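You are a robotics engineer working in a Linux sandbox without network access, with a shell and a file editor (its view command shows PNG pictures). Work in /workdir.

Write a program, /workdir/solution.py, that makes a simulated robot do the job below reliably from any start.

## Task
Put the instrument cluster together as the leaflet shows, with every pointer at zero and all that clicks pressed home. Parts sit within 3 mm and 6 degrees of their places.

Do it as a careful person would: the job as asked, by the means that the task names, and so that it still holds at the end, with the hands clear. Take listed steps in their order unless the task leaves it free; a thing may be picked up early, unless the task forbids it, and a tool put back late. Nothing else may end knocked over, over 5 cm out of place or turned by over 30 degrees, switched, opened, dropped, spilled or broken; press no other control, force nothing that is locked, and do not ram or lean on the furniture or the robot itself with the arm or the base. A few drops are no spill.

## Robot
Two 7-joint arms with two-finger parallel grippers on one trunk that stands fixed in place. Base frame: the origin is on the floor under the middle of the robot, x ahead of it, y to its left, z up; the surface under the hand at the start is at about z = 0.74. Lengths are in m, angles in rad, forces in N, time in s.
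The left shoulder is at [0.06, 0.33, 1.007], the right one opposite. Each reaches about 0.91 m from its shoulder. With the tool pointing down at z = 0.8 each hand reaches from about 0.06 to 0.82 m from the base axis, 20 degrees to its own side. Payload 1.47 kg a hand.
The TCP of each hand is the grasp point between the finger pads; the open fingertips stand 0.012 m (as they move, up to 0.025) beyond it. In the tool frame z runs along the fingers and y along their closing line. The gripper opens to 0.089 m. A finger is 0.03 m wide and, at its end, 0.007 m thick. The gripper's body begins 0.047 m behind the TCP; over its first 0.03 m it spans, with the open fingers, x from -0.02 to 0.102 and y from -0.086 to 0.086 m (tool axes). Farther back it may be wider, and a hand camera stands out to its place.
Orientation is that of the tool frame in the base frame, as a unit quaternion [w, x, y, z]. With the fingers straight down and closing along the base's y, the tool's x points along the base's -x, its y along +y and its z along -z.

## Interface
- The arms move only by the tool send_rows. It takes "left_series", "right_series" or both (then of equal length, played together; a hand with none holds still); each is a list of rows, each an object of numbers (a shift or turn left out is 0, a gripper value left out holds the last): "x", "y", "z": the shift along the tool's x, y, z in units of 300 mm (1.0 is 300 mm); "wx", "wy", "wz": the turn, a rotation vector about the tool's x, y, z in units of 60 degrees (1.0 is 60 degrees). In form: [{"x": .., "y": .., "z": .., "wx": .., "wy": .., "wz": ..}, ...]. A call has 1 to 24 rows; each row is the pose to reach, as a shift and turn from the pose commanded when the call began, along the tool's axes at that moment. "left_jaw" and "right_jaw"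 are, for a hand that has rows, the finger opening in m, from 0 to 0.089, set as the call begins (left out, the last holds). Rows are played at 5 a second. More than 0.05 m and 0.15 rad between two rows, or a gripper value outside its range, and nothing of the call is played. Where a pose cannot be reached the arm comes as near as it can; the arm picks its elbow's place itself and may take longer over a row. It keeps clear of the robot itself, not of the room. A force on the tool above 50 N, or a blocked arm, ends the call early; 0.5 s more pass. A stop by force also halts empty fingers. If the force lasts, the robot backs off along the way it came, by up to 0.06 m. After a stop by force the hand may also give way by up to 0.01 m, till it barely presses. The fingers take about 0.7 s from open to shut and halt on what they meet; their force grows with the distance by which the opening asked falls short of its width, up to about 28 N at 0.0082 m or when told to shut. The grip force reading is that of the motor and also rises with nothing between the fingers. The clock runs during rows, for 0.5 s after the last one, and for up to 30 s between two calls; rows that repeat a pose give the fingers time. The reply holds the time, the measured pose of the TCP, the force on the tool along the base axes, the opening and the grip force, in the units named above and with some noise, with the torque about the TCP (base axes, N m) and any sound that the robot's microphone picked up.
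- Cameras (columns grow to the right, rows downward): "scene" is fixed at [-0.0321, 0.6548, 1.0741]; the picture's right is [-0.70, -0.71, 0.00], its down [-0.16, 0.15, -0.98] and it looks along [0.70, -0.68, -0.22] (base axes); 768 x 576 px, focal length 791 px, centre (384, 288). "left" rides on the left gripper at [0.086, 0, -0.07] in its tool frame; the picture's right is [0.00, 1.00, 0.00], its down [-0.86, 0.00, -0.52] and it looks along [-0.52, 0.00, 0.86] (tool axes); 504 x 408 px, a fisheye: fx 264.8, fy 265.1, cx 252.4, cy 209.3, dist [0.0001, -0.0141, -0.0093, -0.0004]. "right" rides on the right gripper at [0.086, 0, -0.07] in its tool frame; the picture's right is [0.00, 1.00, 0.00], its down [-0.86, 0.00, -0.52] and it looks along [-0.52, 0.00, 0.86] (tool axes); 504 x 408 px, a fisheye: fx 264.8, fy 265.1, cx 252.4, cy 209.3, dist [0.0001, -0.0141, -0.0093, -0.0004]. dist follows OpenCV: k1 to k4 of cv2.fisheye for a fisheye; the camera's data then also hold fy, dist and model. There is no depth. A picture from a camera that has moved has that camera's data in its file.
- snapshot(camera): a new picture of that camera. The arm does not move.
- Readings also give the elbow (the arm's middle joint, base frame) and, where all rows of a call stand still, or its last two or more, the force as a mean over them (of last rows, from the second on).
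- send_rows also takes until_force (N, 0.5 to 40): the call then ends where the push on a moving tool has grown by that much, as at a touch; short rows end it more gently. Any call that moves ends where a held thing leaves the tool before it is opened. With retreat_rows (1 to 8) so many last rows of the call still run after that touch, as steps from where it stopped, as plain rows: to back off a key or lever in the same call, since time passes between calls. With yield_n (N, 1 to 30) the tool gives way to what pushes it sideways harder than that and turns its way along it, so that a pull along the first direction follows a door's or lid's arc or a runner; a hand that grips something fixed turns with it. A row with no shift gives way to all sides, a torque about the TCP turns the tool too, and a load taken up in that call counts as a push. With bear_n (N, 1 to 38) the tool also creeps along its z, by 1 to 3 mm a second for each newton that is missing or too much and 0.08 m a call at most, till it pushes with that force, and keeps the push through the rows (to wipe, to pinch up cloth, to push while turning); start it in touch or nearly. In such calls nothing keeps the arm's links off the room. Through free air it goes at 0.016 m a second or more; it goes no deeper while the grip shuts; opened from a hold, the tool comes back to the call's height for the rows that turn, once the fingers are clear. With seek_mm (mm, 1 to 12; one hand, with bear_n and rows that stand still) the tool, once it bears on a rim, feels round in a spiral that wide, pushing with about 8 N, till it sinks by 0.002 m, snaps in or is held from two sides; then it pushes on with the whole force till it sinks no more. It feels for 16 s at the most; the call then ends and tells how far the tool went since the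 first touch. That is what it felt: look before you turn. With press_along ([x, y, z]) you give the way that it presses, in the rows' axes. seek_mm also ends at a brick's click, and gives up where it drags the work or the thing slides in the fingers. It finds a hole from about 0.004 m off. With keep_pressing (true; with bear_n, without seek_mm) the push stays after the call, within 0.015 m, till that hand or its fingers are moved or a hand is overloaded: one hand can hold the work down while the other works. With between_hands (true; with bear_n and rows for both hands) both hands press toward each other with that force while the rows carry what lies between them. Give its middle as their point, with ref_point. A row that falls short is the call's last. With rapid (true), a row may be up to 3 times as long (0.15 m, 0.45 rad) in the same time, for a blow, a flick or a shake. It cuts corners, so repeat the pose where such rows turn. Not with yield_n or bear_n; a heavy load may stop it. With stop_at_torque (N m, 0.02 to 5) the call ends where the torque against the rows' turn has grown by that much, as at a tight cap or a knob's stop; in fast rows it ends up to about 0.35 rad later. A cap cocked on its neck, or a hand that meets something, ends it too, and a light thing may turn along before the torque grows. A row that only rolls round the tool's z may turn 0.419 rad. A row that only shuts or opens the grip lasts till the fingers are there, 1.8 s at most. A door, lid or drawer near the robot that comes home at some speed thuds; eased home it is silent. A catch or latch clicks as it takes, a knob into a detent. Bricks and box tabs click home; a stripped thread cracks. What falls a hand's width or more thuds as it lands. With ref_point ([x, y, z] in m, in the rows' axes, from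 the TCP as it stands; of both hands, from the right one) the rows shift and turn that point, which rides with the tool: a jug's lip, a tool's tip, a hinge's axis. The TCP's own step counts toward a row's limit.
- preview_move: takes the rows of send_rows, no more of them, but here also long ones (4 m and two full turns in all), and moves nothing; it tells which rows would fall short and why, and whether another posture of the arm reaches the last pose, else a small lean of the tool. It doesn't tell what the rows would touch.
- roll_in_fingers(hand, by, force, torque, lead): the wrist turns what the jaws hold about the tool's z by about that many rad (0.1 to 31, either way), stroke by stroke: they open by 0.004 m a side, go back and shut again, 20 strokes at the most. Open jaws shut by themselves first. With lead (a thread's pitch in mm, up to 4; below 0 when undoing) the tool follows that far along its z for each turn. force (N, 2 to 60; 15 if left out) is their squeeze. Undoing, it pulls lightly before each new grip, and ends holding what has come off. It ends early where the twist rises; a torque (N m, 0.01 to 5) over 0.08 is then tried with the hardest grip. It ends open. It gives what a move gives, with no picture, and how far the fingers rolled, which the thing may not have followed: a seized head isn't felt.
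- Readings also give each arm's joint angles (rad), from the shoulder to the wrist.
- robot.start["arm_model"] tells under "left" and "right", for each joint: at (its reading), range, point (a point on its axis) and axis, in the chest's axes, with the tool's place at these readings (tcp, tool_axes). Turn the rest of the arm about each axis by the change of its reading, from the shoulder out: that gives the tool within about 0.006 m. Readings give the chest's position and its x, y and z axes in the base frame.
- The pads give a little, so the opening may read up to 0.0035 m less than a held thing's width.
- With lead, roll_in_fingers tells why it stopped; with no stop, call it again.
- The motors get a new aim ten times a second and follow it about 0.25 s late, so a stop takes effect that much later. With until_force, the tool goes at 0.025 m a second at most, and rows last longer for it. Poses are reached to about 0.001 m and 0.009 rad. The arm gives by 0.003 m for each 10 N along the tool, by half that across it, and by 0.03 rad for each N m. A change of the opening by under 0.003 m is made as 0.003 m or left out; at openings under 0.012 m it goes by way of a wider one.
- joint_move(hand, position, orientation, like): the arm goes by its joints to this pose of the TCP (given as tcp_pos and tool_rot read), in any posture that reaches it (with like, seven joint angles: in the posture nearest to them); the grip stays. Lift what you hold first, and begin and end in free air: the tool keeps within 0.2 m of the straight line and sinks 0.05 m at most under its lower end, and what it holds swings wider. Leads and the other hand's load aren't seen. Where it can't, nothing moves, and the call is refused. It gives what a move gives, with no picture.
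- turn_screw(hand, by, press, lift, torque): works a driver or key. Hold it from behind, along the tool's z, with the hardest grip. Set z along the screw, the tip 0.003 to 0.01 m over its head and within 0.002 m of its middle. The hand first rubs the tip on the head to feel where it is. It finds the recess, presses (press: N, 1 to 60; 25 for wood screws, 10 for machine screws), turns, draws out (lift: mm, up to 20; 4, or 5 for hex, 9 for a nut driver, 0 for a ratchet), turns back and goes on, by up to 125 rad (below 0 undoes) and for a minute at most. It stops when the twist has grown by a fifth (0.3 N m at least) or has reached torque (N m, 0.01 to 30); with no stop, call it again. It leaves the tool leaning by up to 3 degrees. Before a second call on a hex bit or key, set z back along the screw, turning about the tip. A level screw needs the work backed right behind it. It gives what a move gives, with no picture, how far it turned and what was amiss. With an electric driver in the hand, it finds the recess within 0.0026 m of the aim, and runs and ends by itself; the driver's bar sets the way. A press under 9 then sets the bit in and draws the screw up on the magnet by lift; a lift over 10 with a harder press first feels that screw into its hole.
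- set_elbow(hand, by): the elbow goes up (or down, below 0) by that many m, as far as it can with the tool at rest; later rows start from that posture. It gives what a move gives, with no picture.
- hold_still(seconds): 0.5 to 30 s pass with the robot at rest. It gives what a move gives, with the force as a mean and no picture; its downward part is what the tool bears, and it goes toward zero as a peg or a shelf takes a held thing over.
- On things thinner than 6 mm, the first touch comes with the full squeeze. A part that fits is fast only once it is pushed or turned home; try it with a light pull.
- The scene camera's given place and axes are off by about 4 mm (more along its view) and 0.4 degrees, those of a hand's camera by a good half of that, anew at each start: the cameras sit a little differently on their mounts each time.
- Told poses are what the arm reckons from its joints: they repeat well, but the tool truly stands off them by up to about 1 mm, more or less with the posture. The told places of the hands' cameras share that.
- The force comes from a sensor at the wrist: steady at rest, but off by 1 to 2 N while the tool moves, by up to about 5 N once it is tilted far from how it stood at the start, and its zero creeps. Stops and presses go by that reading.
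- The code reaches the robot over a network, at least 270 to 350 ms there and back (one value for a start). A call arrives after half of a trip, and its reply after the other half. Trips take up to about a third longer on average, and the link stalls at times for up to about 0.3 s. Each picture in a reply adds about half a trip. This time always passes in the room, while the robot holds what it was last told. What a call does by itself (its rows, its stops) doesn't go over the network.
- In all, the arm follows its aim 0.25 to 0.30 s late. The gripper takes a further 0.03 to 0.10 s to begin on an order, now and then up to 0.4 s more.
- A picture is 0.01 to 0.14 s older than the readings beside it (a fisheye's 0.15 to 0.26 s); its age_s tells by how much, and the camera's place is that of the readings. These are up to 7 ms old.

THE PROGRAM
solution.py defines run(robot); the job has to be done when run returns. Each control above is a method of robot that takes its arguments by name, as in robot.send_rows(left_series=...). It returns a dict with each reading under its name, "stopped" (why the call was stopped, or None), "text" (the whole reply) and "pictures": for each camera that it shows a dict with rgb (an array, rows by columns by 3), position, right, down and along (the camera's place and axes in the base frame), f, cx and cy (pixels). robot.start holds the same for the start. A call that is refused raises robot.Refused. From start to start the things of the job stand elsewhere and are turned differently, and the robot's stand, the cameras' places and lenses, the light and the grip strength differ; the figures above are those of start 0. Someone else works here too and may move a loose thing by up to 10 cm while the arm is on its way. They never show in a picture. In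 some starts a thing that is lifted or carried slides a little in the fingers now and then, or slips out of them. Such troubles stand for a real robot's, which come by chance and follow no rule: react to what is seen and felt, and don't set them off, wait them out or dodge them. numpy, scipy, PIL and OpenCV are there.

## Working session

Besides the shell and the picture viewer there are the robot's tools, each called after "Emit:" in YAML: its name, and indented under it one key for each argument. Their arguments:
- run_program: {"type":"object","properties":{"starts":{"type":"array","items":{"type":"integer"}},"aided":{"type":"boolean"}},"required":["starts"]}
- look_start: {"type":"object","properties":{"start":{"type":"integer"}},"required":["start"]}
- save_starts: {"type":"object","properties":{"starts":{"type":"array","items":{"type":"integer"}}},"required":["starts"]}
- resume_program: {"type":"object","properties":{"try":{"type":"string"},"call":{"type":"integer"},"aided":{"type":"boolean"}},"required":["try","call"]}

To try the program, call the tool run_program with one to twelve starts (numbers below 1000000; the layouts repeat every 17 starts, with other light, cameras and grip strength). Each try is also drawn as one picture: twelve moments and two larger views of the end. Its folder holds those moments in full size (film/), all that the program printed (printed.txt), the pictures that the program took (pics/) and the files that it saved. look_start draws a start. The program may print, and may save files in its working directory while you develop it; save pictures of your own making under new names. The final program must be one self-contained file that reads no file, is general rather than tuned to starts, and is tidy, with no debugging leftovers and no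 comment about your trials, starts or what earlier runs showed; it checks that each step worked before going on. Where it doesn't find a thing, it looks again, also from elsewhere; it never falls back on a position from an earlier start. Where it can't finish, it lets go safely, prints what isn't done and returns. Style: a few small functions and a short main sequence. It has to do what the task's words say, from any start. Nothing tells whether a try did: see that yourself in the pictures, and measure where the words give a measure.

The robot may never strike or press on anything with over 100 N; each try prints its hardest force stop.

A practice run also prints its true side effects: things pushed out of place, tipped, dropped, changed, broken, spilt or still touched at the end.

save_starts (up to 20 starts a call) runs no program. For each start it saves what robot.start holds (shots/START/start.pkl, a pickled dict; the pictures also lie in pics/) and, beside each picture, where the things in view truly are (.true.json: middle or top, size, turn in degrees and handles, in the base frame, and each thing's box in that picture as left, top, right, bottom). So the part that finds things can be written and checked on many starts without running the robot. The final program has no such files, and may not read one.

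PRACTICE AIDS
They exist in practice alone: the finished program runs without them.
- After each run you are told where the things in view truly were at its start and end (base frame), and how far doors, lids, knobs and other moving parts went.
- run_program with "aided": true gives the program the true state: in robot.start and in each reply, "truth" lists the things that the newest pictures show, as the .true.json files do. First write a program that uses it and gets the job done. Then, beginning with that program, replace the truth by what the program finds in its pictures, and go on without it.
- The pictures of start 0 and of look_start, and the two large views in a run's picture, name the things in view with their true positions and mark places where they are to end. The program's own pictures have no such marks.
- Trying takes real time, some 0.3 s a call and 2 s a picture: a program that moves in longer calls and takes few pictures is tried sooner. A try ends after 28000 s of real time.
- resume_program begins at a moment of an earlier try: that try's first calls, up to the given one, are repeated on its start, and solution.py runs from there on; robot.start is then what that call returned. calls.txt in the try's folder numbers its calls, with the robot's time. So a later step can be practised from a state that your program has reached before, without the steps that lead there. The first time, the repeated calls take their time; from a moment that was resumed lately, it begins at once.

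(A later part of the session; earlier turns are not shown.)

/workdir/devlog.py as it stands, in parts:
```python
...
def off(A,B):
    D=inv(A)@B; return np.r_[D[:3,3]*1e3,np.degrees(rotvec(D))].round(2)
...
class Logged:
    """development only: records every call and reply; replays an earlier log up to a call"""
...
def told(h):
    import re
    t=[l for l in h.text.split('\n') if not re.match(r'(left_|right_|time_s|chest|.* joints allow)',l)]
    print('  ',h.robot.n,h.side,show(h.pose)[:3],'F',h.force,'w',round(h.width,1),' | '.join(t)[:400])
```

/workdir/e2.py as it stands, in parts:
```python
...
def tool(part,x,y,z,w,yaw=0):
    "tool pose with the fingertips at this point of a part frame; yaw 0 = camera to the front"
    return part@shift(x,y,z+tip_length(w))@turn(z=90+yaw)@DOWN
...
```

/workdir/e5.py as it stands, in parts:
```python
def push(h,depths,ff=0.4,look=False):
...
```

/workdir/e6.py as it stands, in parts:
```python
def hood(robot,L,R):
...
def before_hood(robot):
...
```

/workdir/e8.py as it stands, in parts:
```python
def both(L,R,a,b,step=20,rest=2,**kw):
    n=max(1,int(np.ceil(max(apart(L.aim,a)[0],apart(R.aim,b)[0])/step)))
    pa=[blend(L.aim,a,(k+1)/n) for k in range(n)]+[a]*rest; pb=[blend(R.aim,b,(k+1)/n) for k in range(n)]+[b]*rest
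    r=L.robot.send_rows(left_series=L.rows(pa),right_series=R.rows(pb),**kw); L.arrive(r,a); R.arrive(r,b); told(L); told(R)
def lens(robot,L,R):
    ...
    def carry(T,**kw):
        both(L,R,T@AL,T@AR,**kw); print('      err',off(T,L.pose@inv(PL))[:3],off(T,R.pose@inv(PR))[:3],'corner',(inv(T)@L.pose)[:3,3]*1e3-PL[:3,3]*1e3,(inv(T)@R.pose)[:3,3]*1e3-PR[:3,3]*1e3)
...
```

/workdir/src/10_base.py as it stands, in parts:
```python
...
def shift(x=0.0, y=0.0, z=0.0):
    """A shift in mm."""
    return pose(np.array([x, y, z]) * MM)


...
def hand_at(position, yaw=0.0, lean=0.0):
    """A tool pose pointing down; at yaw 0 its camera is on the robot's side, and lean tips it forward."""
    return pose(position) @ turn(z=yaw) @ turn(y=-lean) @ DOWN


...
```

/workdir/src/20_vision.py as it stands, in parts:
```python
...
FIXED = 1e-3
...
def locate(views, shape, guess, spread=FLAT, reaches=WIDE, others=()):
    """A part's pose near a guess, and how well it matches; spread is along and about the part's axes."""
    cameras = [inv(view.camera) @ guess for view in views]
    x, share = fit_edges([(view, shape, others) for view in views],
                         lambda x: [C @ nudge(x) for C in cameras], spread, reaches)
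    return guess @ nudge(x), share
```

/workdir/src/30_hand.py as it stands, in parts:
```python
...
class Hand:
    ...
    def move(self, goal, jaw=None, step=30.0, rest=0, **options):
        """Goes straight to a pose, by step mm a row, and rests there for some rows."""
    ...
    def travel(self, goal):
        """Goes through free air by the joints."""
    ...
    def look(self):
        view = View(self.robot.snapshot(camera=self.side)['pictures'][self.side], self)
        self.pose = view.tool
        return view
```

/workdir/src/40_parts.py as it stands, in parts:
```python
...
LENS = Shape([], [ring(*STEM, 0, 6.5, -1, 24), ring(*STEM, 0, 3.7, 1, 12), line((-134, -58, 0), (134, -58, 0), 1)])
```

```bash
cd /workdir && cat e2.py e3.py e5.py e6.py e8.py devlog.py mk.sh pr.sh lp.py dev.py
```

```text
def setup(robot):
    L,R=Hand(robot,'left'),Hand(robot,'right')
    H0,C0=at(.503,-.08,.778),at(.653,-.08,.7616)
    for h,o,s in ((L,R,1),(R,L,-1)):
        o.travel(hand_at((0.40,-s*0.42,1.0)))
        V=[]
        for p,yaw in (((.56,-.06,.90),s*120),((.58,-.08,.90),0)):
            h.travel(hand_at(p,yaw)); robot.hold_still(seconds=0.5); V.append(h.look())
        print(calibrate(h,V,H0,C0))
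        h.housing,_=locate(V,HOUSING,H0); h.circuit,_=locate(V,CIRCUIT,C0); print(show(h.housing),show(h.circuit))
    return L,R
def tool(part,x,y,z,w,yaw=0):
    "tool pose with the fingertips at this point of a part frame; yaw 0 = camera to the front"
    return part@shift(x,y,z+tip_length(w))@turn(z=90+yaw)@DOWN
def press(h,force,rows=6):
    h.move(h.aim@shift(z=25),step=3,until_force=2); told(h); a=h.aim
    h.move(h.aim,rest=rows,bear_n=force); told(h)
    h.aim=a; 
def pcb(robot,R):
    C=R.circuit
    R.move(tool(C,48,6,45,45),jaw=45,rest=2); v=R.look(); C,s=locate([v],CIRCUIT,C,FLAT,NARROW); print('pcb',show(C),s)
    R.move(tool(C,48,6,1.2,29),step=10,rest=1); told(R)
    R.jaw(0); R.move(R.aim,rest=3); told(R); v=R.look()
    G=inv(v.tool)@C
    R.move(shift(z=70)@R.aim,step=10,rest=2); told(R); v=R.look()
    C,s=locate([v],CIRCUIT,v.tool@G,FREE,NARROW); print('in hand',off(v.tool@G,C),s); G=inv(v.tool)@C
    R.move(R.housing@shift(z=22)@inv(G),rest=2); v=R.look()
    C,s=locate([v],CIRCUIT,v.tool@G,FREE,NARROW); print('in hand',off(v.tool@G,C),s); G=inv(v.tool)@C
    H,s=locate([v],HOUSING,R.housing,FLAT,NARROW,[(CIRCUIT,C)]); print('housing',off(R.housing,H),s)
    R.move(H@shift(z=3)@inv(G),step=10,rest=1); told(R)
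    R.move(H@shift(z=-30)@inv(G),step=3,until_force=2); told(R); v=R.look(); print('pcb at',off(H,v.tool@G))
    for f in (5,10,20):
        R.move(R.aim,rest=6,bear_n=f); told(R); v=R.look(); print('pcb at',off(H,v.tool@G))
    R.jaw(42); R.move(shift(z=60)@R.aim,rest=2); v=R.look()
    H,s=locate([v],HOUSING,H,FLAT,NARROW); C,s=locate([v],CIRCUIT,H@shift(z=-17),FREE); print('seated',off(H,C),s)
    return H,C
def run(robot):
    robot=Logged(robot)
    L,R=setup(robot); print('setup done',robot.n)
    H,C=pcb(robot,R)
def lying(x,y,z,direction):
    "part frame lying with its z along this direction and its y up"
    return pose((x,y,z))@turn(z=direction+90)@turn(x=90)
def side_grip(z,w,drop):
    "tool in the part frame: comes along -y, camera towards +z; finger's side edge at z, tip drop mm beyond the axis"
    return shift(0,tip_length(w)-drop,z-15.5)@pose(rotation=np.array([[0,-1,0],[0,0,-1],[1,0,0]]))
def lamp(robot,L,R,P,direction,socket):
    T=lying(*P,direction)@shift(z=-5); G=side_grip(-0.7,6.5,5.2)
    L.travel(shift(z=130)@T@G); L.move(shift(z=25)@T@G,jaw=24,rest=3); v=L.look()
    c=[locate([v],LAMP,lying(*P,d)@shift(z=-5),(2,.3,2,FIXED,10,FIXED)) for d in (direction,direction+180)]; print([(show(a),b) for a,b in c])
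    T=c[0][0]
    L.move(T@G,step=8,jaw=16,rest=1); told(L); L.look(); L.jaw(0); told(L); v=L.look(); T0=T
    L.move(shift(z=140)@L.aim,rest=2); told(L); v=L.look()
    T,s=locate([v],LAMP,v.tool@inv(G),(1,1,1,5,5,FIXED),NARROW); print('in left',off(v.tool@inv(G),T),s); G=inv(T)@v.tool
    X=pose((.45,.03,.93))@turn(z=0)
    L.travel(X@G); print(L.pose.round(2))
    def top(T,z,w,yaw): return T@shift(z=z+tip_length(w))@turn(z=yaw)@DOWN
    R.travel(top(X,70,12,90)); R.move(top(X,25,12,90),jaw=30,rest=3); v=R.look()
    T,s=locate([v],LAMP,X,(2,2,2,3,3,FIXED)); print('seen by right',off(X,T),s)
    R.move(top(T,1.0,12,90),step=8,jaw=22,rest=2); told(R); R.look(); L.look()
    R.jaw(0); told(R); told(L)
    L.jaw(16); told(L); R.move(shift(z=25)@R.aim,rest=2); L.move(L.aim@shift(z=-100)); v=R.look()
    G=top(np.eye(4),1,12,90); T,s=locate([v],LAMP,v.tool@inv(G),(1,1,1,3,3,FIXED),NARROW); print('in right',off(v.tool@inv(G),T),s); G=inv(T)@v.tool
    L.travel(hand_at((.45,.35,.98)))
    yaw=socket[2]; socket=socket[:2]
    R.travel(R.circuit@shift(*socket,110)@turn(z=yaw)@G)
    R.move(R.circuit@shift(*socket,30)@turn(z=yaw)@G,rest=3); v=R.look()
    C,s=locate([v],CIRCUIT,R.circuit,(2,2,1,FIXED,FIXED,1),NARROW,[(HOUSING,R.housing)]); print('pcb',off(R.circuit,C),s)
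    S=C@shift(*socket)@turn(z=yaw)
    R.move(S@shift(z=7)@G,step=10,rest=3); v=R.look(); print('above',off(S,v.tool@inv(G)))
    R.move(S@shift(z=-2)@G,step=2,until_force=2); told(R); v=R.look(); print('touch',off(S,v.tool@inv(G)))
    for f in (4,8,12,16,22):
        R.move(R.aim@shift(z=8),step=1,until_force=f-R.force[2] if f-R.force[2]>1 else 1); told(R); v=R.look(); print('push',f,off(S,v.tool@inv(G)))
    R.jaw(17); R.move(shift(z=40)@R.aim,rest=2); v=R.look()
    C,s=locate([v],CIRCUIT,C,(2,2,1,FIXED,FIXED,1),NARROW,[(HOUSING,R.housing)]); S=C@shift(*socket)
    T,s=locate([v],LAMP,S,(.5,.5,3,3,3,FIXED),WIDE); print('lamp',off(S,T),s)
def run(robot):
    robot=Logged(robot,(7,36))
    L,R=setup(robot)
    R.housing,R.circuit=pcb(robot,R); R.move(shift(z=100)@R.aim)
    lamp(robot,L,R,(.532,.091,.754),172,(-21,27,90+38+90))
def push(h,depths,ff=0.4,look=False):
    "presses down in steps from the present aim, leaning the way toward the shoulder"
    start=h.aim; inward=unit((h.arm.shoulder-start[:3,3])*[1,1,0]); z0=h.pose[2,3]
    for d in depths:
        e=max(0,d-(z0-h.pose[2,3])/MM)
        h.move(pose((inward*ff*e-[0,0,d])*MM)@start,step=1.5,rest=2); print('   d',d,'sunk',round((z0-h.pose[2,3])*1e3,1),end=''); told(h)
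        if look: h.look()
        if 'snap' in h.text or h.force[2]>28: break
    h.move(pose((0,0,h.pose[2,3]-z0))@start,step=3,rest=1); told(h)
def dial(robot,L):
    D=at(.653,.205,.767)
    L.travel(tool(D,0,31,120,45)); L.move(tool(D,0,31,45,45),jaw=45,rest=3); v=L.look(); D,s=locate([v],DIAL,D); print('dial',show(D),s)
    L.move(tool(D,0,31,2,28),step=10,rest=1); L.jaw(0); told(L); v=L.look(); G=inv(v.tool)@D
    L.move(shift(z=120)@L.aim,rest=2); told(L); v=L.look()
    D,s=locate([v],DIAL,v.tool@G,FREE,NARROW); print('in hand',off(v.tool@G,D),s); G=inv(v.tool)@D
    L.travel(L.circuit@shift(z=125)@inv(G))
    L.move(L.circuit@shift(z=60)@inv(G),rest=3); v=L.look()
    D,s=locate([v],DIAL,v.tool@G,FREE,NARROW); print('in hand',off(v.tool@G,D),s); G=inv(v.tool)@D
    C=L.circuit
    L.move(C@shift(z=48)@inv(G),step=5,until_force=2,rest=1); told(L); L.look()
    L.move(C@shift(z=12)@inv(G),step=3,until_force=2); told(L); v=L.look(); print('dial at',off(C,v.tool@G))
    push(L,(2,4,6,9,12)); v=L.look(); print('dial at',off(C,v.tool@G))
    L.jaw(40); L.move(shift(z=60)@L.aim,rest=3); v=L.look()
    D,s=locate([v],DIAL,C@shift(z=19),FREE); print('seated',off(C,D),s)
    return D
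def pointer(robot,L,i,spindle):
    shape=POINTERS[i%2]; w=12-2*(i%2)
    P=L.housing@shift(-200-54*i,0,-14)@turn(z=-135)
    def grip(z): return shift(z=z+tip_length(w))@DOWN@turn(z=180)
    G=grip(-7)
    L.travel(P@shift(z=120)@G); L.move(P@shift(z=30)@G,jaw=26,rest=3); v=L.look()
    Q,s=locate([v],shape,P,(2,2,.3,FIXED,FIXED,4)); print('pointer',off(P,Q),s)
    L.move(Q@G,step=8,rest=2); L.jaw(0); told(L); v=L.look(); G=inv(Q)@v.tool
    L.move(shift(z=12)@L.aim,step=2,rest=1); told(L); L.look()
    L.move(shift(z=120)@L.aim,rest=3); v=L.look()
    Q,s=locate([v],shape,v.tool@inv(G),(1,1,.2,FIXED,FIXED,4),NARROW); print('in hand',off(v.tool@inv(G),Q),s); G=inv(Q)@v.tool
    S=L.circuit@shift(*spindle,22)@turn(z=-135)
    L.travel(S@shift(z=120)@G); L.move(S@shift(z=25)@G,rest=3); L.look()
    L.move(S@shift(z=14)@G,step=5,rest=3); v=L.look(); print('above',off(S,v.tool@inv(G)))
    L.move(S@shift(z=-2)@G,step=2,until_force=1.5); told(L); v=L.look(); print('touch',off(S,v.tool@inv(G)))
    push(L,(2,4,6,8,10,12,15,18)); v=L.look(); print('pushed',off(S,v.tool@inv(G)))
    L.jaw(22); L.move(shift(z=40)@L.aim,rest=3); v=L.look()
    Q,s=locate([v],shape,S@shift(z=8),(1,1,4,FIXED,FIXED,4)); print('seated',off(S,Q),s)
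    L.move(shift(z=80)@L.aim)
def run(robot):
    robot=Logged(robot,(7,36))
    L,R=setup(robot)
    R.housing,R.circuit=pcb(robot,R); R.move(shift(z=100)@R.aim); R.travel(hand_at((.4,-.4,.98)))
    print('-----')
    L.travel(tool(L.housing,0,0,100,89)); robot.hold_still(seconds=.5); v=L.look()
    L.move(tool(L.housing,0,0,45,89),rest=3); v=L.look()
    L.housing,s=locate([v],HOUSING,L.housing); L.circuit,s=locate([v],CIRCUIT,L.housing@shift(z=-20.5),others=[(HOUSING,L.housing)]); print(off(L.housing,L.circuit),s)
    L.move(tool(L.housing,0,0,100,89))
    L.dial=dial(robot,L); L.move(shift(z=60)@L.aim)
    pointer(robot,L,0,(-48,6)); pointer(robot,L,1,(105,-2))
def hood(robot,L,R):
    K=at(.487,-.408,.771,-96)
    R.travel(tool(K,0,-51.5,120,30,-90)); R.move(tool(K,0,-51.5,60,30,-90),jaw=30,rest=3); v=R.look(); K,s=locate([v],HOOD,K); print('hood',show(K),s)
    R.move(tool(K,0,-51.5,-12,7,-90),step=12,rest=1); R.jaw(0); told(R); v=R.look(); G=inv(v.tool)@K
    R.move(shift(z=200)@R.aim,rest=2); told(R); v=R.look()
    K,s=locate([v],HOOD,v.tool@G,FREE,NARROW); print('in hand',off(v.tool@G,K),s); G=inv(v.tool)@K
    R.move(at(.48,-.16,1.03)@inv(G),rest=2)
    for p in ((.48,0.0,.97),(.53,-.02,.98)):
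        L.travel(hand_at(p,-90,90)); robot.hold_still(seconds=.5); L.look()
    L.travel(hand_at((.45,.25,.98)))
    R.move(R.housing@shift(z=75)@inv(G),rest=3); v=R.look()
    H,s=locate([v],HOUSING,R.housing,FLAT,NARROW,[(HOOD,v.tool@G)]); print('housing',off(R.housing,H),s)
    R.move(H@shift(z=30)@inv(G),step=10,rest=3); v=R.look()
    K,s=locate([v],HOOD,v.tool@G,FREE,NARROW); print('in hand',off(v.tool@G,K),s); G=inv(v.tool)@K
    R.move(H@shift(z=5)@inv(G),step=2,until_force=1.5); told(R); v=R.look(); print('hood at',off(H,v.tool@G))
    push(R,(2,4,6,8,10,12,14,16,18,20)); v=R.look(); print('hood at',off(H,v.tool@G))
    R.jaw(20); R.move(shift(z=70)@R.aim,rest=3); v=R.look()
    K,s=locate([v],HOOD,H@shift(z=18),FREE); print('seated',off(H,K),s)
    R.housing=H
    return K
def before_hood(robot):
    L,R=setup(robot)
    R.housing,R.circuit=pcb(robot,R); R.move(shift(z=100)@R.aim); R.travel(hand_at((.4,-.4,.98)))
    L.travel(tool(L.housing,0,0,100,89)); robot.hold_still(seconds=.5); v=L.look()
    L.move(tool(L.housing,0,0,45,89),rest=3); v=L.look()
    L.housing,s=locate([v],HOUSING,L.housing); L.circuit,s=locate([v],CIRCUIT,L.housing@shift(z=-20.5),others=[(HOUSING,L.housing)]); print(off(L.housing,L.circuit),s)
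    L.move(tool(L.housing,0,0,100,89))
    L.dial=dial(robot,L); L.move(shift(z=60)@L.aim)
    pointer(robot,L,0,(-48,6)); pointer(robot,L,1,(105,-2))
    return L,R
def run(robot):
    robot=Logged(robot,(10,128))
    L,R=before_hood(robot)
    print('-----',robot.n)
    L.travel(hand_at((.45,.25,.98)))
    hood(robot,L,R)
def both(L,R,a,b,step=20,rest=2,**kw):
    n=max(1,int(np.ceil(max(apart(L.aim,a)[0],apart(R.aim,b)[0])/step)))
    pa=[blend(L.aim,a,(k+1)/n) for k in range(n)]+[a]*rest; pb=[blend(R.aim,b,(k+1)/n) for k in range(n)]+[b]*rest
    r=L.robot.send_rows(left_series=L.rows(pa),right_series=R.rows(pb),**kw); L.arrive(r,a); R.arrive(r,b); told(L); told(R)
def lens(robot,L,R):
    N=at(.6335,-.424,.768,-96)
    R.travel(tool(N,30,30,100,89)); R.move(tool(N,30,30,50,89),jaw=89,rest=3); v=R.look(); N,s=locate([v],LENS,N,(3,3,.3,FIXED,FIXED,2)); print('lens',show(N),s)
    GR=shift(134+7.3,0,-7+tip_length(0))@turn(z=90)@DOWN
    GL=shift(-134,-58,-4)@turn(z=45)@shift(10)@turn(y=-30)@DOWN@turn(z=180)@shift(-15,0,-tip_length(20)+.9)
    print(L.arm.spare(N@GL),R.arm.spare(N@GR))
    R.move(N@shift(10,0,120)@GR,jaw=0); R.move(N@shift(6,0,30)@GR,rest=2); R.look()
    L.travel(N@shift(-30,-30,150)@GL); L.move(N@shift(-5,-5,30)@GL,jaw=20,rest=3); L.look()
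    L.move(N@shift(-4,-4)@GL,step=5,until_force=3); told(L); L.move(N@GL,step=2,rest=2); told(L); L.look()
    R.move(N@shift(6)@GR,step=5,until_force=3); told(R)
    line_=unit(np.array([268,58,0.]))
    for d in (0,2,4,5):
        both(L,R,N@shift(*(line_*d/2))@GL,N@shift(*(-line_*d/2))@GR,step=2)
    v=R.look(); L.look(); N2,s=locate([v],LENS,N,(3,3,.3,FIXED,FIXED,2)); print('squeezed',off(N,N2),s)
    AL,AR=inv(N2)@L.aim,inv(N2)@R.aim; PL,PR=inv(N2)@L.pose,inv(N2)@R.pose
    def carry(T,**kw):
        both(L,R,T@AL,T@AR,**kw); print('      err',off(T,L.pose@inv(PL))[:3],off(T,R.pose@inv(PR))[:3],'corner',(inv(T)@L.pose)[:3,3]*1e3-PL[:3,3]*1e3,(inv(T)@R.pose)[:3,3]*1e3-PR[:3,3]*1e3)
    carry(shift(z=15)@N2,step=3); R.look(); L.look()
    carry(shift(z=85)@N2,step=10); R.look()
    K=R.hood
    carry(blend(shift(z=85)@N2,K@shift(z=55),.5)); carry(K@shift(z=55)); carry(K@shift(z=28),step=10)
    v=R.look(); L.look(); N3,s=locate([v],LENS,v.tool@inv(PR),(3,3,.3,FIXED,FIXED,2)); print('over',off(K,N3),s)
    return AL,AR,PL,PR,carry
def run(robot):
    robot=Logged(robot,(11,166))
    L,R=before_hood(robot)
    L.travel(hand_at((.45,.25,.98)))
    R.hood=hood(robot,L,R)
    print('-----',robot.n)
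    R.move(shift(z=60)@R.aim)
    lens(robot,L,R)


import pickle as _pk, glob as _glob, os as _os
from PIL import Image as _Image
np.set_printoptions(suppress=True,precision=3,linewidth=200)
def show(T): return np.r_[T[:3,3]*1e3,heading(T),np.degrees(np.arccos(np.clip(T[2,2],-1,1)))].round(2)
def off(A,B):
    D=inv(A)@B; return np.r_[D[:3,3]*1e3,np.degrees(rotvec(D))].round(2)
def at(x,y,z,yaw=-90): return pose((x,y,z))@turn(z=yaw)
class Logged:
    """development only: records every call and reply; replays an earlier log up to a call"""
    def __init__(s,robot,replay=None):
        s._r=robot; s.Refused=robot.Refused; s.n=0; s.f=open('log.pkl','wb'); s.old=[]; _os.makedirs('lp',exist_ok=True)
        if replay:
            s.dir=sorted(_glob.glob('/workdir/runs/%03d_*'%replay[0]))[0]; f=open(s.dir+'/log.pkl','rb')
            s.old=[_pk.load(f) for k in range(replay[1]+1)]
            s.start=s._old('start',{})
        else:
            s.start=robot.start; s._put('start',{},robot.start)
    def _old(s,name,kw):
        n,was,kw0,d=s.old[s.n]
        assert was==name,(n,was,name)
        _pk.dump((n,was,kw0,d),s.f); s.f.flush()
        if 'refused' in d: raise s.Refused(d['refused'])
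        d=dict(d); d['pictures']={c:dict(p,rgb=np.array(_Image.open(_glob.glob('/workdir/runs/*/lp/'+p['key'])[0]).convert('RGB'))) for c,p in d['pictures'].items()}
        return d
    def _put(s,name,kw,r):
        d={k:v for k,v in r.items() if k!='pictures'}; d['pictures']={}
        for c,p in (r.get('pictures') or {}).items():
            key='%03d_%s_%s.png'%(s.n,c,_os.urandom(3).hex()); cv2.imwrite('lp/'+key,p['rgb'][...,::-1],[cv2.IMWRITE_PNG_COMPRESSION,1])
            d['pictures'][c]=dict({a:b for a,b in p.items() if a!='rgb'},key=key)
        _pk.dump((s.n,name,kw,d),s.f); s.f.flush()
    def __getattr__(s,name):
        fn=getattr(s._r,name)
        def call(**kw):
            s.n+=1
            if s.n<len(s.old): return s._old(name,kw)
            try: r=fn(**kw)
            except s.Refused as e:
                s._put(name,kw,{'refused':str(e)}); raise
            s._put(name,kw,r); return r
        return call
def told(h):
    import re
    t=[l for l in h.text.split('\n') if not re.match(r'(left_|right_|time_s|chest|.* joints allow)',l)]
    print('  ',h.robot.n,h.side,show(h.pose)[:3],'F',h.force,'w',round(h.width,1),' | '.join(t)[:400])
#!/bin/bash
# mk.sh [experiment.py]: sources + dev logger + experiment -> solution.py
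cd /workdir
if [ -z "$1" ]; then cat src/*.py > solution.py; else cat src/*.py devlog.py "$@" > solution.py; fi
python3 -m py_compile solution.py
#!/bin/bash
# pr.sh RUN : printed text after the last ----- mark
awk '/^-----/{n=NR} {a[NR]=$0} END{for(i=n+1;i<=NR;i++)print a[i]}' /workdir/runs/$(printf %03d $1)_*/printed.txt | sed 's/[a-z]* joints allow a turn[^]]*]//; s/the force on the tool changed by.*//' | cut -c1-${2:-220}
"""lp.py RUN call,call,... [k] [x0 y0 x1 y1]: sheet of logged pictures (turned 180)"""
import sys,glob
from sheet import sheet
from geo import rundir
r=rundir(int(sys.argv[1])); fs=sorted(glob.glob(r+'/lp/*.png'))
if '-' in sys.argv[2]:
    a,b=map(int,sys.argv[2].split('-')); fs=[f for f in fs if a<=int(f.split('/')[-1].split('_')[0])<=b]
else: fs=[f for c in sys.argv[2].split(',') for f in fs if int(f.split('/')[-1].split('_')[0])==int(c)]
k=float(sys.argv[3]) if len(sys.argv)>3 else 1; box=list(map(int,sys.argv[4:8])) or None
w=(box[2]-box[0] if box else 504)*k
sheet(fs,'v/a.png',cols=max(1,min(len(fs),int(1560//w))),k=k,box=box); print([f.split('/')[-1][:9] for f in fs])
"""offline helpers: exec the sources, rebuild views from logs"""
import glob,sys,types
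import numpy as np
from PIL import Image
import geo
from geo import loadlog,withrgb,rundir
from sheet import tile
np.set_printoptions(suppress=True,precision=3,linewidth=200)
for _f in sorted(glob.glob('/workdir/src/*.py')): exec(compile(open(_f).read(),_f,'exec'))
class FakeHand:
    def __init__(s,side): s.side=side; s.mount=CAMERA; s.width=88.9
def views_of(n,hands=None):
    hands=hands or {c:FakeHand(c) for c in('left','right')}; out=[]
    for i,name,kw,d in loadlog(n):
        for c in hands:
            if c+'_grip_width' in d: hands[c].width=d[c+'_grip_width']*1e3
            if c in d['pictures'] and 'file' in d['pictures'][c]:
                v=View(withrgb(d['pictures'][c]),hands[c]); v.call=i; v.side=c; v.truth=d.get('truth'); out.append(v)
    return out,hands
def at(x,y,z,yaw=-90): return pose((x,y,z))@turn(z=yaw)
def show(T): return np.r_[T[:3,3]*1e3,heading(T),np.degrees(np.arccos(np.clip(T[2,2],-1,1)))].round(2)
def overlay(v,items,k=3,crop=None,gamma=0.75):
    im=cv2.resize((255*(v.rgb/255)**gamma).astype(np.uint8),None,fx=k,fy=k,interpolation=cv2.INTER_CUBIC); px=[]
    for j,(shape,T) in enumerate(items):
        C=inv(v.camera)@T; E=shape.edges(inv(C)[:3,3]); P=apply(C,E[:,:3]); ok=v.shows(P)
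        for u,o in zip(v.project(P),ok):
            cv2.circle(im,(int((u[0]+.5)*k),int((u[1]+.5)*k)),1,[(255,0,0),(255,255,0),(0,255,255),(255,0,255)][j%4] if o else (90,90,255),-1)
        px.append(v.project(P).mean(0))
    if crop:
        im=np.pad(im,((crop,crop),(crop,crop),(0,0))); c=np.clip((px[0]*k).astype(int),0,[504*k,408*k])+crop; im=im[c[1]-crop//2:c[1]+crop//2,c[0]-crop//2:c[0]+crop//2]
    return np.ascontiguousarray(im[::-1,::-1])
```

```bash
cd /workdir && cat geo.py sheet.py; ls runs; ls runs/013*; ls shots/0 shots/0/pics; cat shots/0/pics/000_scene.true.json | head -150
```

```text
import numpy as np, cv2, json, pickle
from PIL import Image
def loadpic(path):
    p=json.load(open(path.replace('.png','.json')))
    p={k:(np.array(v) if isinstance(v,list) else v) for k,v in p.items()}
    p['rgb']=np.array(Image.open(path).convert('RGB'))
    return p
def camR(p): return np.array([p['right'],p['down'],p['along']],float)
def project(p,P):
    P=np.asarray(P,float); c=(P-p['position'])@camR(p).T
    if 'dist' in p:
        r=np.hypot(c[...,0],c[...,1]); th=np.arctan2(r,c[...,2]); k=p['dist']; t2=th*th
        d=th*(1+t2*(k[0]+t2*(k[1]+t2*(k[2]+t2*k[3]))))/np.maximum(r,1e-12)
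        return np.stack([p['cx']+p['f']*c[...,0]*d,p['cy']+p['fy']*c[...,1]*d],-1)
    return np.stack([p['cx']+p['f']*c[...,0]/c[...,2],p['cy']+p['f']*c[...,1]/c[...,2]],-1)
def ray(p,uv):
    uv=np.asarray(uv,float)
    x=(uv[...,0]-p['cx'])/p['f']; y=(uv[...,1]-p['cy'])/p.get('fy',p['f'])
    if 'dist' in p:
        d=np.hypot(x,y); th=d.copy(); k=p['dist']
        for _ in range(12):
            t2=th*th; th=d/(1+t2*(k[0]+t2*(k[1]+t2*(k[2]+t2*k[3]))))
        s=np.sin(th)/np.maximum(d,1e-12); c=np.stack([x*s,y*s,np.cos(th)],-1)
    else:
        c=np.stack([x,y,np.ones_like(x)],-1); c/=np.linalg.norm(c,axis=-1,keepdims=True)
    return c@camR(p)
def onplane(p,uv,z):
    d=ray(p,uv); t=(z-p['position'][2])/d[...,2]
    return p['position']+d*t[...,None]
def tri(obs):
    A=np.zeros((3,3)); b=np.zeros(3)
    for p,uv in obs:
        d=ray(p,uv); M=np.eye(3)-np.outer(d,d); A+=M; b+=M@p['position']
    X=np.linalg.solve(A,b)
    return X,[float(np.linalg.norm(project(p,X)-uv)) for p,uv in obs]
def warp(p,origin,u,v,w,h,res,interp=cv2.INTER_CUBIC):
    """picture of the plane origin+a*u+b*v, centred, a to the right, b down"""
    a=(np.arange(int(w/res))+.5)*res-w/2; b=(np.arange(int(h/res))+.5)*res-h/2
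    P=np.asarray(origin,float)+a[None,:,None]*np.asarray(u,float)+b[:,None,None]*np.asarray(v,float)
    uv=project(p,P).astype(np.float32)
    return cv2.remap(p['rgb'],uv[...,0],uv[...,1],interp)
def zoom(p,P,size=0.04,px=360,up=(0,0,1)):
    """virtual pinhole view centred at P, size m wide at P"""
    P=np.asarray(P,float); d=P-p['position']; d/=np.linalg.norm(d)
    r=np.cross(d,up); r/=np.linalg.norm(r); dn=np.cross(d,r)
    return warp(p,P,r,dn,size,size,size/px)
import glob
def rundir(n): return sorted(glob.glob(f'/workdir/runs/{n:03d}_*'))[0]
def loadlog(n):
    out=[]; f=open(rundir(n)+'/log.pkl','rb')
    while True:
        try: out.append(pickle.load(f))
        except EOFError: break
    files=sorted(glob.glob(rundir(n)+'/pics/*.png')); q={c:[x for x in files if x.endswith(c+'.png')] for c in('left','right','scene')}
    for i,name,kw,d in out:
        for c,p in d['pictures'].items():
            if 'key' in p: p['file']=glob.glob('/workdir/runs/*/lp/'+p['key'])[0]
            elif q[c]: p['file']=q[c].pop(0)
    return out
def withrgb(p):
    p=dict(p); p['rgb']=np.array(Image.open(p['file']).convert('RGB')); return p
import sys,glob
from geo import *
def sheet(files,out,cols=3,k=1.0,box=None,flip=True):
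    ims=[]
    for f in files:
        im=np.array(Image.open(f).convert('RGB'))
        if flip and 'scene' not in f: im=im[::-1,::-1]
        if box: im=im[box[1]:box[3],box[0]:box[2]]
        im=np.ascontiguousarray(cv2.resize(im,None,fx=k,fy=k,interpolation=cv2.INTER_CUBIC if k>=1 else cv2.INTER_AREA))
        cv2.putText(im,f.split('/')[-1][:-4],(2,14),0,0.5,(255,255,0),1)
        ims.append(im)
    tile(ims,out,cols)
def tile(ims,out,cols):
    h=max(i.shape[0] for i in ims); w=max(i.shape[1] for i in ims); rows=-(-len(ims)//cols)
    W=np.zeros((rows*h,cols*w,3),np.uint8)
    for j,i in enumerate(ims): W[j//cols*h:j//cols*h+i.shape[0],j%cols*w:j%cols*w+i.shape[1]]=i
    Image.fromarray(W).save(out)
if __name__=='__main__':
    run=glob.glob(f'runs/{sys.argv[1]}*')[0]; a,b=map(int,sys.argv[2:4])
    fs=sorted(glob.glob(run+'/pics/*.png'))[a:b]
    sheet(fs,sys.argv[4] if len(sys.argv)>4 else 'v/a.png')
002_start0
003_start0
004_start0
005_start0
006_start0
007_start0
008_start0
009_start0
010_start0
011_start0
012_start0
013_start0
calls.txt
film
film.png
log.pkl
lp
pics
printed.txt
solution.py
shots/0:
pics
start.pkl

shots/0/pics:
000_left.json
000_left.png
000_left.true.json
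000_right.json
000_right.png
000_right.true.json
000_scene.json
000_scene.png
000_scene.true.json
{"time_s": 0.0, "things": [{"name": "cluster circuit board", "centre": [0.653, -0.08, 0.786], "size": [0.248, 0.096, 0.052], "yaw": -90.0, "tilt": 0, "foot_top_z": [0.76, 0.812], "box": [323, 308, 506, 387]}, {"name": "dial plate", "centre": [0.653, 0.205, 0.763], "size": [0.248, 0.096, 0.03], "yaw": -90.0, "tilt": 0, "foot_top_z": [0.748, 0.778], "box": [105, 370, 354, 468]}, {"name": "blue dial lamp", "centre": [0.532, 0.091, 0.754], "size": [0.012, 0.012, 0.019], "yaw": -98.0, "tilt": 90, "foot_top_z": [0.747, 0.761], "box": [386, 413, 400, 423]}, {"name": "blue dial lamp", "centre": [0.734, 0.271, 0.746], "size": [0.012, 0.012, 0.019], "yaw": -10.0, "tilt": 90, "foot_top_z": [0.739, 0.753]}, {"name": "mileage display", "centre": [0.534, 0.339, 0.756], "size": [0.034, 0.016, 0.02], "yaw": 18.0, "tilt": 90, "foot_top_z": [0.748, 0.764], "box": [165, 477, 209, 509]}, {"name": "long orange pointer", "centre": [0.494, 0.129, 0.759], "size": [0.032, 0.032, 0.01], "yaw": -90.0, "tilt": 0, "foot_top_z": [0.754, 0.764], "box": [386, 423, 400, 445]}, {"name": "long orange pointer", "centre": [0.494, 0.237, 0.759], "size": [0.032, 0.032, 0.01], "yaw": -90.0, "tilt": 0, "foot_top_z": [0.754, 0.764], "box": [303, 454, 318, 480]}, {"name": "short orange pointer", "centre": [0.5, 0.177, 0.759], "size": [0.017, 0.017, 0.01], "yaw": -90.0, "tilt": 0, "foot_top_z": [0.754, 0.764], "box": [348, 438, 360, 453]}, {"name": "short orange pointer", "centre": [0.5, 0.285, 0.759], "size": [0.017, 0.017, 0.01], "yaw": -90.0, "tilt": 0, "foot_top_z": [0.754, 0.764], "box": [256, 473, 269, 491]}, {"name": "black cluster hood", "centre": [0.487, -0.408, 0.759], "size": [0.262, 0.11, 0.023], "yaw": -96.0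, "tilt": 0, "foot_top_z": [0.748, 0.771], "box": [569, 305, 688, 367]}, {"name": "clear cluster lens", "centre": [0.634, -0.424, 0.763], "size": [0.268, 0.116, 0.012], "yaw": -96.0, "tilt": 0, "foot_top_z": [0.757, 0.768], "box": [490, 290, 655, 336]}, {"name": "red trip button", "centre": [0.42, -0.009, 0.754], "size": [0.011, 0.011, 0.013], "yaw": -32.0, "tilt": 0, "foot_top_z": [0.748, 0.761], "box": [531, 414, 542, 430]}, {"name": "cluster housing", "centre": [0.503, -0.08, 0.763], "size": [0.256, 0.104, 0.03], "yaw": -90.0, "tilt": 0, "foot_top_z": [0.748, 0.778], "box": [406, 338, 609, 428]}, {"name": "wide blue kit board", "centre": [0.565, 0.058, 0.75], "size": [0.57, 0.31, 0.02], "yaw": -90.0, "tilt": 0, "foot_top_z": [0.74, 0.76], "box": [85, 346, 645, 570]}, {"name": "small blue kit board", "centre": [0.554, -0.415, 0.753], "size": [0.286, 0.31, 0.026], "yaw": -96.0, "tilt": 0, "foot_top_z": [0.74, 0.766], "box": [478, 299, 690, 380]}]}
```

View /workdir/start0/pics/000_scene.png

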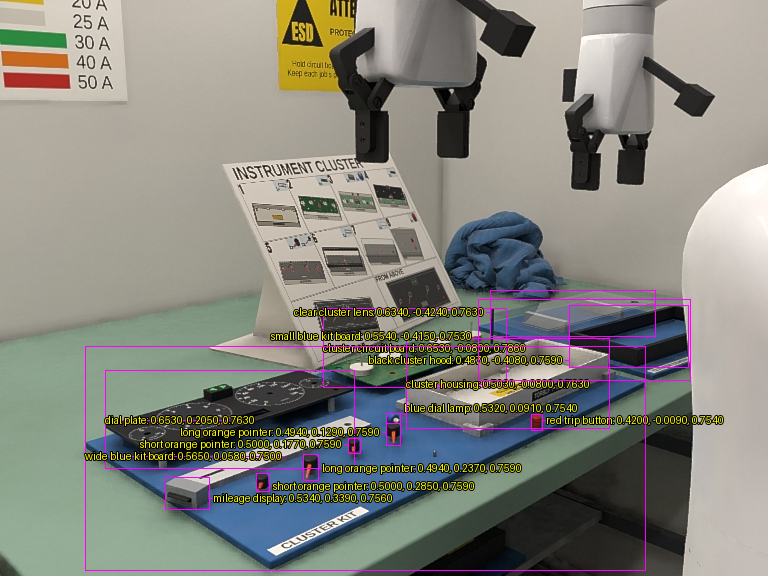

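```bash
cd /workdir && ./pr.sh 13 260; tail -5 runs/013*/calls.txt
```

```text
lens [ 633.59 -423.83  768.03  -96.12    0.  ] 0.970873786407767
0.038738376851322864 0.1177856960366892
   177 left [ 576.8 -268.   777.9] F [ 0.  -0.2 -0.2] w 19.2 
   178 left [ 580.7 -272.1  778.6] F [ 0.2 -0.2 -0.4] w 19.2 
   180 right [ 618.  -570.3  786.1] F [ 0.  -0.3  0.6] w 0.0 
   181 left [ 580.6 -272.1  778.7] F [ 0.2 -0.3 -0.6] w 19.2 
   181 right [ 618.6 -564.7  785.9] F [-0.2 -0.2  0.4] w 0.0 
   182 left [ 580.5 -273.1  778.3] F [ 0.1  0.6 -0.5] w 19.2 
   182 right [ 618.6 -563.9  786.8] F [-0.3 -1.7  1.7] w 0.0 
   183 left [ 581.  -273.2  778.2] F [-0.2  2.5 -0.3] w 19.5 
   183 right [ 618.3 -563.7  786.8] F [ 0.4 -3.2  0.9] w 0.0 
   184 left [ 581.  -273.1  778.2] F [-0.2  2.5 -0.2] w 19.5 
   184 right [ 618.2 -563.7  786.8] F [ 0.4 -3.3  0.7] w 0.0 
squeezed [-0.17  0.47 -0.04  0.    0.    0.2 ] 0.835820895522388
   187 left [ 581.1 -273.2  792.6] F [ 0.1  2.3 -1. ] w 19.5 
   187 right [ 617.8 -563.6  800.4] F [ 0.1 -3.  -0.2] w 0.0 
      err [ 0.02  0.75 -0.46] [ 0.07 -0.13 -1.17] corner [-0.083  0.952 -0.472] [ 0.094 -0.501 -1.382]
   190 left [ 581.2 -273.3  862.8] F [-0.1  3.  -1. ] w 19.5 
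   190 right [ 617.9 -563.6  870.9] F [ 0.3 -3.4 -0.2] w 0.0 
      err [ 0.11  0.86 -0.26] [ 0.09 -0.32 -0.95] corner [ 0.007  1.062 -0.272] [ 0.084 -0.402 -0.882]
   192 left [ 507.7 -103.2  861.5] F [-0.2  3.4 -0.9] w 19.5 
   192 right [ 559.5 -391.2  870.3] F [ 0.5 -3.8  0. ] w 0.0 
      err [-0.77  0.64 -0.81] [-0.94  0.05 -0.05] corner [-0.919  0.972 -0.631] [-0.885 -0.267 -0.471]
   193 left [433.9  64.8 861. ] F [-0.3  3.2 -0.9] w 19.5 
   193 right [ 500.9 -219.7  869.1] F [ 0.3 -3.9  0.3] w 0.0 
      err [-0.12  0.44 -0.47] [-0.46 -0.04 -1.47] corner [-0.143  0.518 -0.173] [-0.567 -0.257 -0.673]
   194 left [434.3  64.9 834.4] F [-0.2  2.3 -0.7] w 19.5 
   194 right [ 500.7 -219.6  841.5] F [ 0.3 -2.9 -0.1] w 0.0 
      err [-0.19  0.74 -0.07] [-0.56 -0.38 -1.8 ] corner [-0.21   0.824  0.226] [-0.633 -0.555 -1.272]
over [-3.02 -3.93 26.02 -0.22 -0.22  2.78] 0.5671641791044776
192 362.1 s send_rows
193 365.4 s send_rows
194 367.4 s send_rows
195 367.8 s snapshot
196 368.4 s snapshot
```

```bash
cd /workdir && cat > e9.py <<'EOF'
def lens2(robot,L,R,AL,AR,PL,PR,carry):
    K=R.hood
    print('-----',robot.n)
    for z in (20,16,13,11,9,7,5,3,1):
        carry(K@shift(z=z),step=2); 
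        if z in (13,7,1): R.look(); L.look()
        if max(L.force[2],R.force[2])>5: break
    v=R.look(); L.look()
    both(L,R,shift(-6,8,0)@L.aim,shift(0,-8,0)@R.aim,step=3)
    both(L,R,shift(0,0,60)@L.aim,shift(0,0,60)@R.aim)
    L.move(shift(0,100,60)@L.aim)
    R.travel(tool(K,70,-20,70,89)); R.move(tool(K,70,-20,40,89),jaw=89,rest=3); v=R.look()
    N,s=locate([v],LENS,K@shift(z=3),(2,2,5,FIXED,FIXED,1)); print('lens at',off(K,N),s)
    R.move(tool(K,0,0,25,0),jaw=0,rest=3)
    R.move(tool(K,0,0,-5,0),step=3,until_force=2); told(R); v=R.look(); print('touch',off(tool(K,0,0,0,0),v.tool))
    push(R,(2,4,6,8,10,12,14,16,18,20,22,24))
    R.move(tool(K,70,-20,40,89),jaw=89,rest=3); v=R.look()
    N,s=locate([v],LENS,K@shift(z=3),(2,2,5,FIXED,FIXED,1)); print('lens at',off(K,N),s)
def run(robot):
    robot=Logged(robot,(13,196))
    L,R=before_hood(robot)
    L.travel(hand_at((.45,.25,.98)))
    R.hood=hood(robot,L,R)
    R.move(shift(z=60)@R.aim)
    lens2(robot,L,R,*lens(robot,L,R))
EOF
./mk.sh e2.py e5.py e6.py e8.py e9.py
```

```text
(no output)
```

Emit:
resume_program:
  try: "013_start0"
  call: 196
  aided: true

```text
start 0: the program ran to its end; ended at 432 s after 37 calls; force stops 0; side effects: none; picture: runs/014_start0/film.png
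truly, at the start (base frame, m): cluster circuit board middle [0.653, -0.08, 0.786], turned -90.0 degrees; dial plate middle [0.653, 0.205, 0.763], turned -90.0 degrees; blue dial lamp middle [0.532, 0.091, 0.754], turned -98.0 degrees; blue dial lamp middle [0.734, 0.271, 0.746], turned -10.0 degrees; mileage display middle [0.534, 0.339, 0.756], turned 18.0 degrees; long orange pointer middle [0.494, 0.129, 0.759], turned -90.0 degrees; long orange pointer middle [0.494, 0.237, 0.759], turned -90.0 degrees; short orange pointer middle [0.5, 0.177, 0.759], turned -90.0 degrees; short orange pointer middle [0.5, 0.285, 0.759], turned -90.0 degrees; black cluster hood middle [0.487, -0.408, 0.759], turned -96.0 degrees; clear cluster lens middle [0.634, -0.424, 0.763], turned -96.0 degrees; red trip button middle [0.42, -0.009, 0.754], turned -32.0 degrees; cluster housing middle [0.503, -0.08, 0.763], turned -90.0 degrees; wide blue kit board middle [0.565, 0.058, 0.75], turned -90.0 degrees; small blue kit board middle [0.554, -0.415, 0.753], turned -96.0 degrees
truly, at the end (base frame, m): cluster circuit board middle [0.504, -0.079, 0.782], turned -90.0 degrees; dial plate middle [0.504, -0.08, 0.773], turned -90.0 degrees; blue dial lamp middle [0.532, 0.091, 0.754], turned -98.0 degrees; blue dial lamp middle [0.728, 0.155, 0.746], turned -29.0 degrees; blue dial lamp middle [0.73, 0.202, 0.746], turned -60.0 degrees; blue dial lamp middle [0.734, 0.271, 0.746], turned -10.0 degrees; mileage display middle [0.534, 0.339, 0.756], turned 18.0 degrees; long orange pointer middle [0.501, -0.023, 0.783], turned -90.0 degrees; long orange pointer middle [0.494, 0.237, 0.759], turned -90.0 degrees; short orange pointer middle [0.499, -0.182, 0.783], turned -83.0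 degrees; short orange pointer middle [0.5, 0.285, 0.759], turned -90.0 degrees; black cluster hood middle [0.503, -0.08, 0.784], turned -90.0 degrees; clear cluster lens middle [0.503, -0.08, 0.792], turned -90.0 degrees; red trip button middle [0.42, -0.009, 0.754], turned -32.0 degrees; cluster housing middle [0.503, -0.08, 0.763], turned -90.0 degrees; wide blue kit board middle [0.565, 0.058, 0.75], turned -90.0 degrees
16] [-0.74  0.32 -0.49] corner [0.011 0.263 0.128] [-0.814 -0.211  0.026]
   203 left [433.9  65.3 815.3] F [-0.4  3.  -0.8] w 19.5 
   203 right [ 501.1 -218.9  823.2] F [ 0.4 -3.4  0.1] w 0.0 
      err [-0.44 -0.03 -0.45] [-1.24  0.28 -1.1 ] corner [-0.587  0.356  0.127] [-1.311 -0.22  -0.574]
   204 left [434.5  65.  813.1] F [-0.6  3.  -0.7] w 19.5 
   204 right [ 501.3 -218.9  821.3] F [ 0.4 -3.3  0.3] w 0.0 
      err [-0.26  0.82 -0.6 ] [-1.23  0.51 -0.99] corner [-0.284  0.948 -0.075] [-1.309 -0.027 -0.475]
   207 left [434.3  65.2 811.7] F [-0.6  2.6 -0.5] w 19.5 
   207 right [ 500.7 -219.4  818.8] F [ 0.2 -3.2  0.2] w 0.0 
      err [-0.29  0.28  0.16] [-0.77 -0.1  -1.21] corner [-0.483  0.743  0.526] [-0.805 -0.635 -0.972]
   208 left [434.6  64.8 809.8] F [-0.3  3.3  0. ] w 19.5 
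   208 right [ 501.3 -219.2  818.1] F [ 0.4 -3.1  2. ] w 0.0 
      err [-0.18  1.21  0.39] [-0.97  0.21  0.09] corner [-0.08   1.037  0.625] [-1.005 -0.038  0.326]
   209 left [434.9  65.1 809.1] F [-0.9  3.1  1.7] w 19.5 
   209 right [ 502.  -219.3  817.4] F [-0.3 -3.6  5.1] w 0.0 
      err [-0.42  1.37  1.65] [-0.87  0.91  1.39] corner [-0.38   1.334  1.924] [-0.904  0.66   1.623]
   214 left [428.   71.4 807.6] F [ 0.2 -0.2 -0.5] w 19.2 
   214 right [ 501.4 -225.4  816. ] F [-0.1  1.5  3.7] w 0.0 
   215 left [428.2  71.9 867.8] F [ 0.1 -0.1 -0.5] w 19.2 
   215 right [ 501.1 -226.5  875.2] F [-0.4 -0.3  0.9] w 0.0 
lens at [-0.41 -2.03  7.92  0.   -0.    0.08] 0.7604166666666666
   221 right [503.3 -79.6 825.1] F [-0.1 -0.1  1. ] w 0.0 stopped in row 10 (right hand): the force on the tool changed by as much as was asked; the commanded pose now lies on the row's line, as far along as the tool got
touch [-0.68  0.06 -3.95 -0.17 -0.04 -0.  ]
   d 2 sunk 0.2   223 right [502.4 -79.5 825.2] F [ 0.2 -0.5  3.9] w 0.0 
   d 4 sunk 0.4   224 right [502.5 -79.4 825. ] F [-0.8 -0.4  7.2] w 0.0 
   d 6 sunk 0.5   225 right [502.7 -79.3 824.9] F [-0.8 -0.4 10. ] w 0.0 
   d 8 sunk 0.6   226 right [502.7 -79.3 824.8] F [-0.1 -0.7 12.7] w 0.0 
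   d 10 sunk 0.6   227 right [502.5 -79.3 824.8] F [ 0.2 -0.1 13.7] w 0.0 
   d 12 sunk 0.7   228 right [502.4 -79.3 824.7] F [-0.8 -0.8 17.1] w 0.0 
   d 14 sunk 1.1   229 right [502.4 -79.1 824.3] F [-0.6 -0.6 19.7] w 0.0 
   d 16 sunk 2.8   230 right [502.7 -79.2 822.6] F [ 0.4  0.2 20.7] w 0.0 heard: snap, snap
   231 right [502.5 -79.3 822.8] F [0.6 0.6 2.9] w 0.0 
lens at [-1.03 -2.03  5.46  0.   -0.    0.28] 0.8041237113402062
```

```bash
cd /workdir && python3 lp.py 14 200-240 1 && ls runs/002*/pics | head -50; ls v | head -50
```

```text
['200_right', '201_left_', '205_right', '206_left_', '210_right', '211_left_', '212_right', '213_left_', '219_right', '222_right', '233_right']
000_left.json
000_left.png
000_right.json
000_right.png
000_scene.json
000_scene.png
004_right.json
004_right.png
006_right.json
006_right.png
009_right.json
009_right.png
011_right.json
011_right.png
013_right.json
013_right.png
016_right.json
016_right.png
018_right.json
018_right.png
021_right.json
021_right.png
023_right.json
023_right.png
026_right.json
026_right.png
028_right.json
028_right.png
032_right.json
032_right.png
035_right.json
035_right.png
037_right.json
037_right.png
040_right.json
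040_right.png
042_right.json
042_right.png
045_right.json
045_right.png
047_right.json
047_right.png
050_right.json
050_right.png
054_left.json
054_left.png
056_left.json
056_left.png
059_left.json
059_left.png
a.png
b.png
c.png
scene_a.png
scene_b.png
scene_c.png
scene_d.png
```

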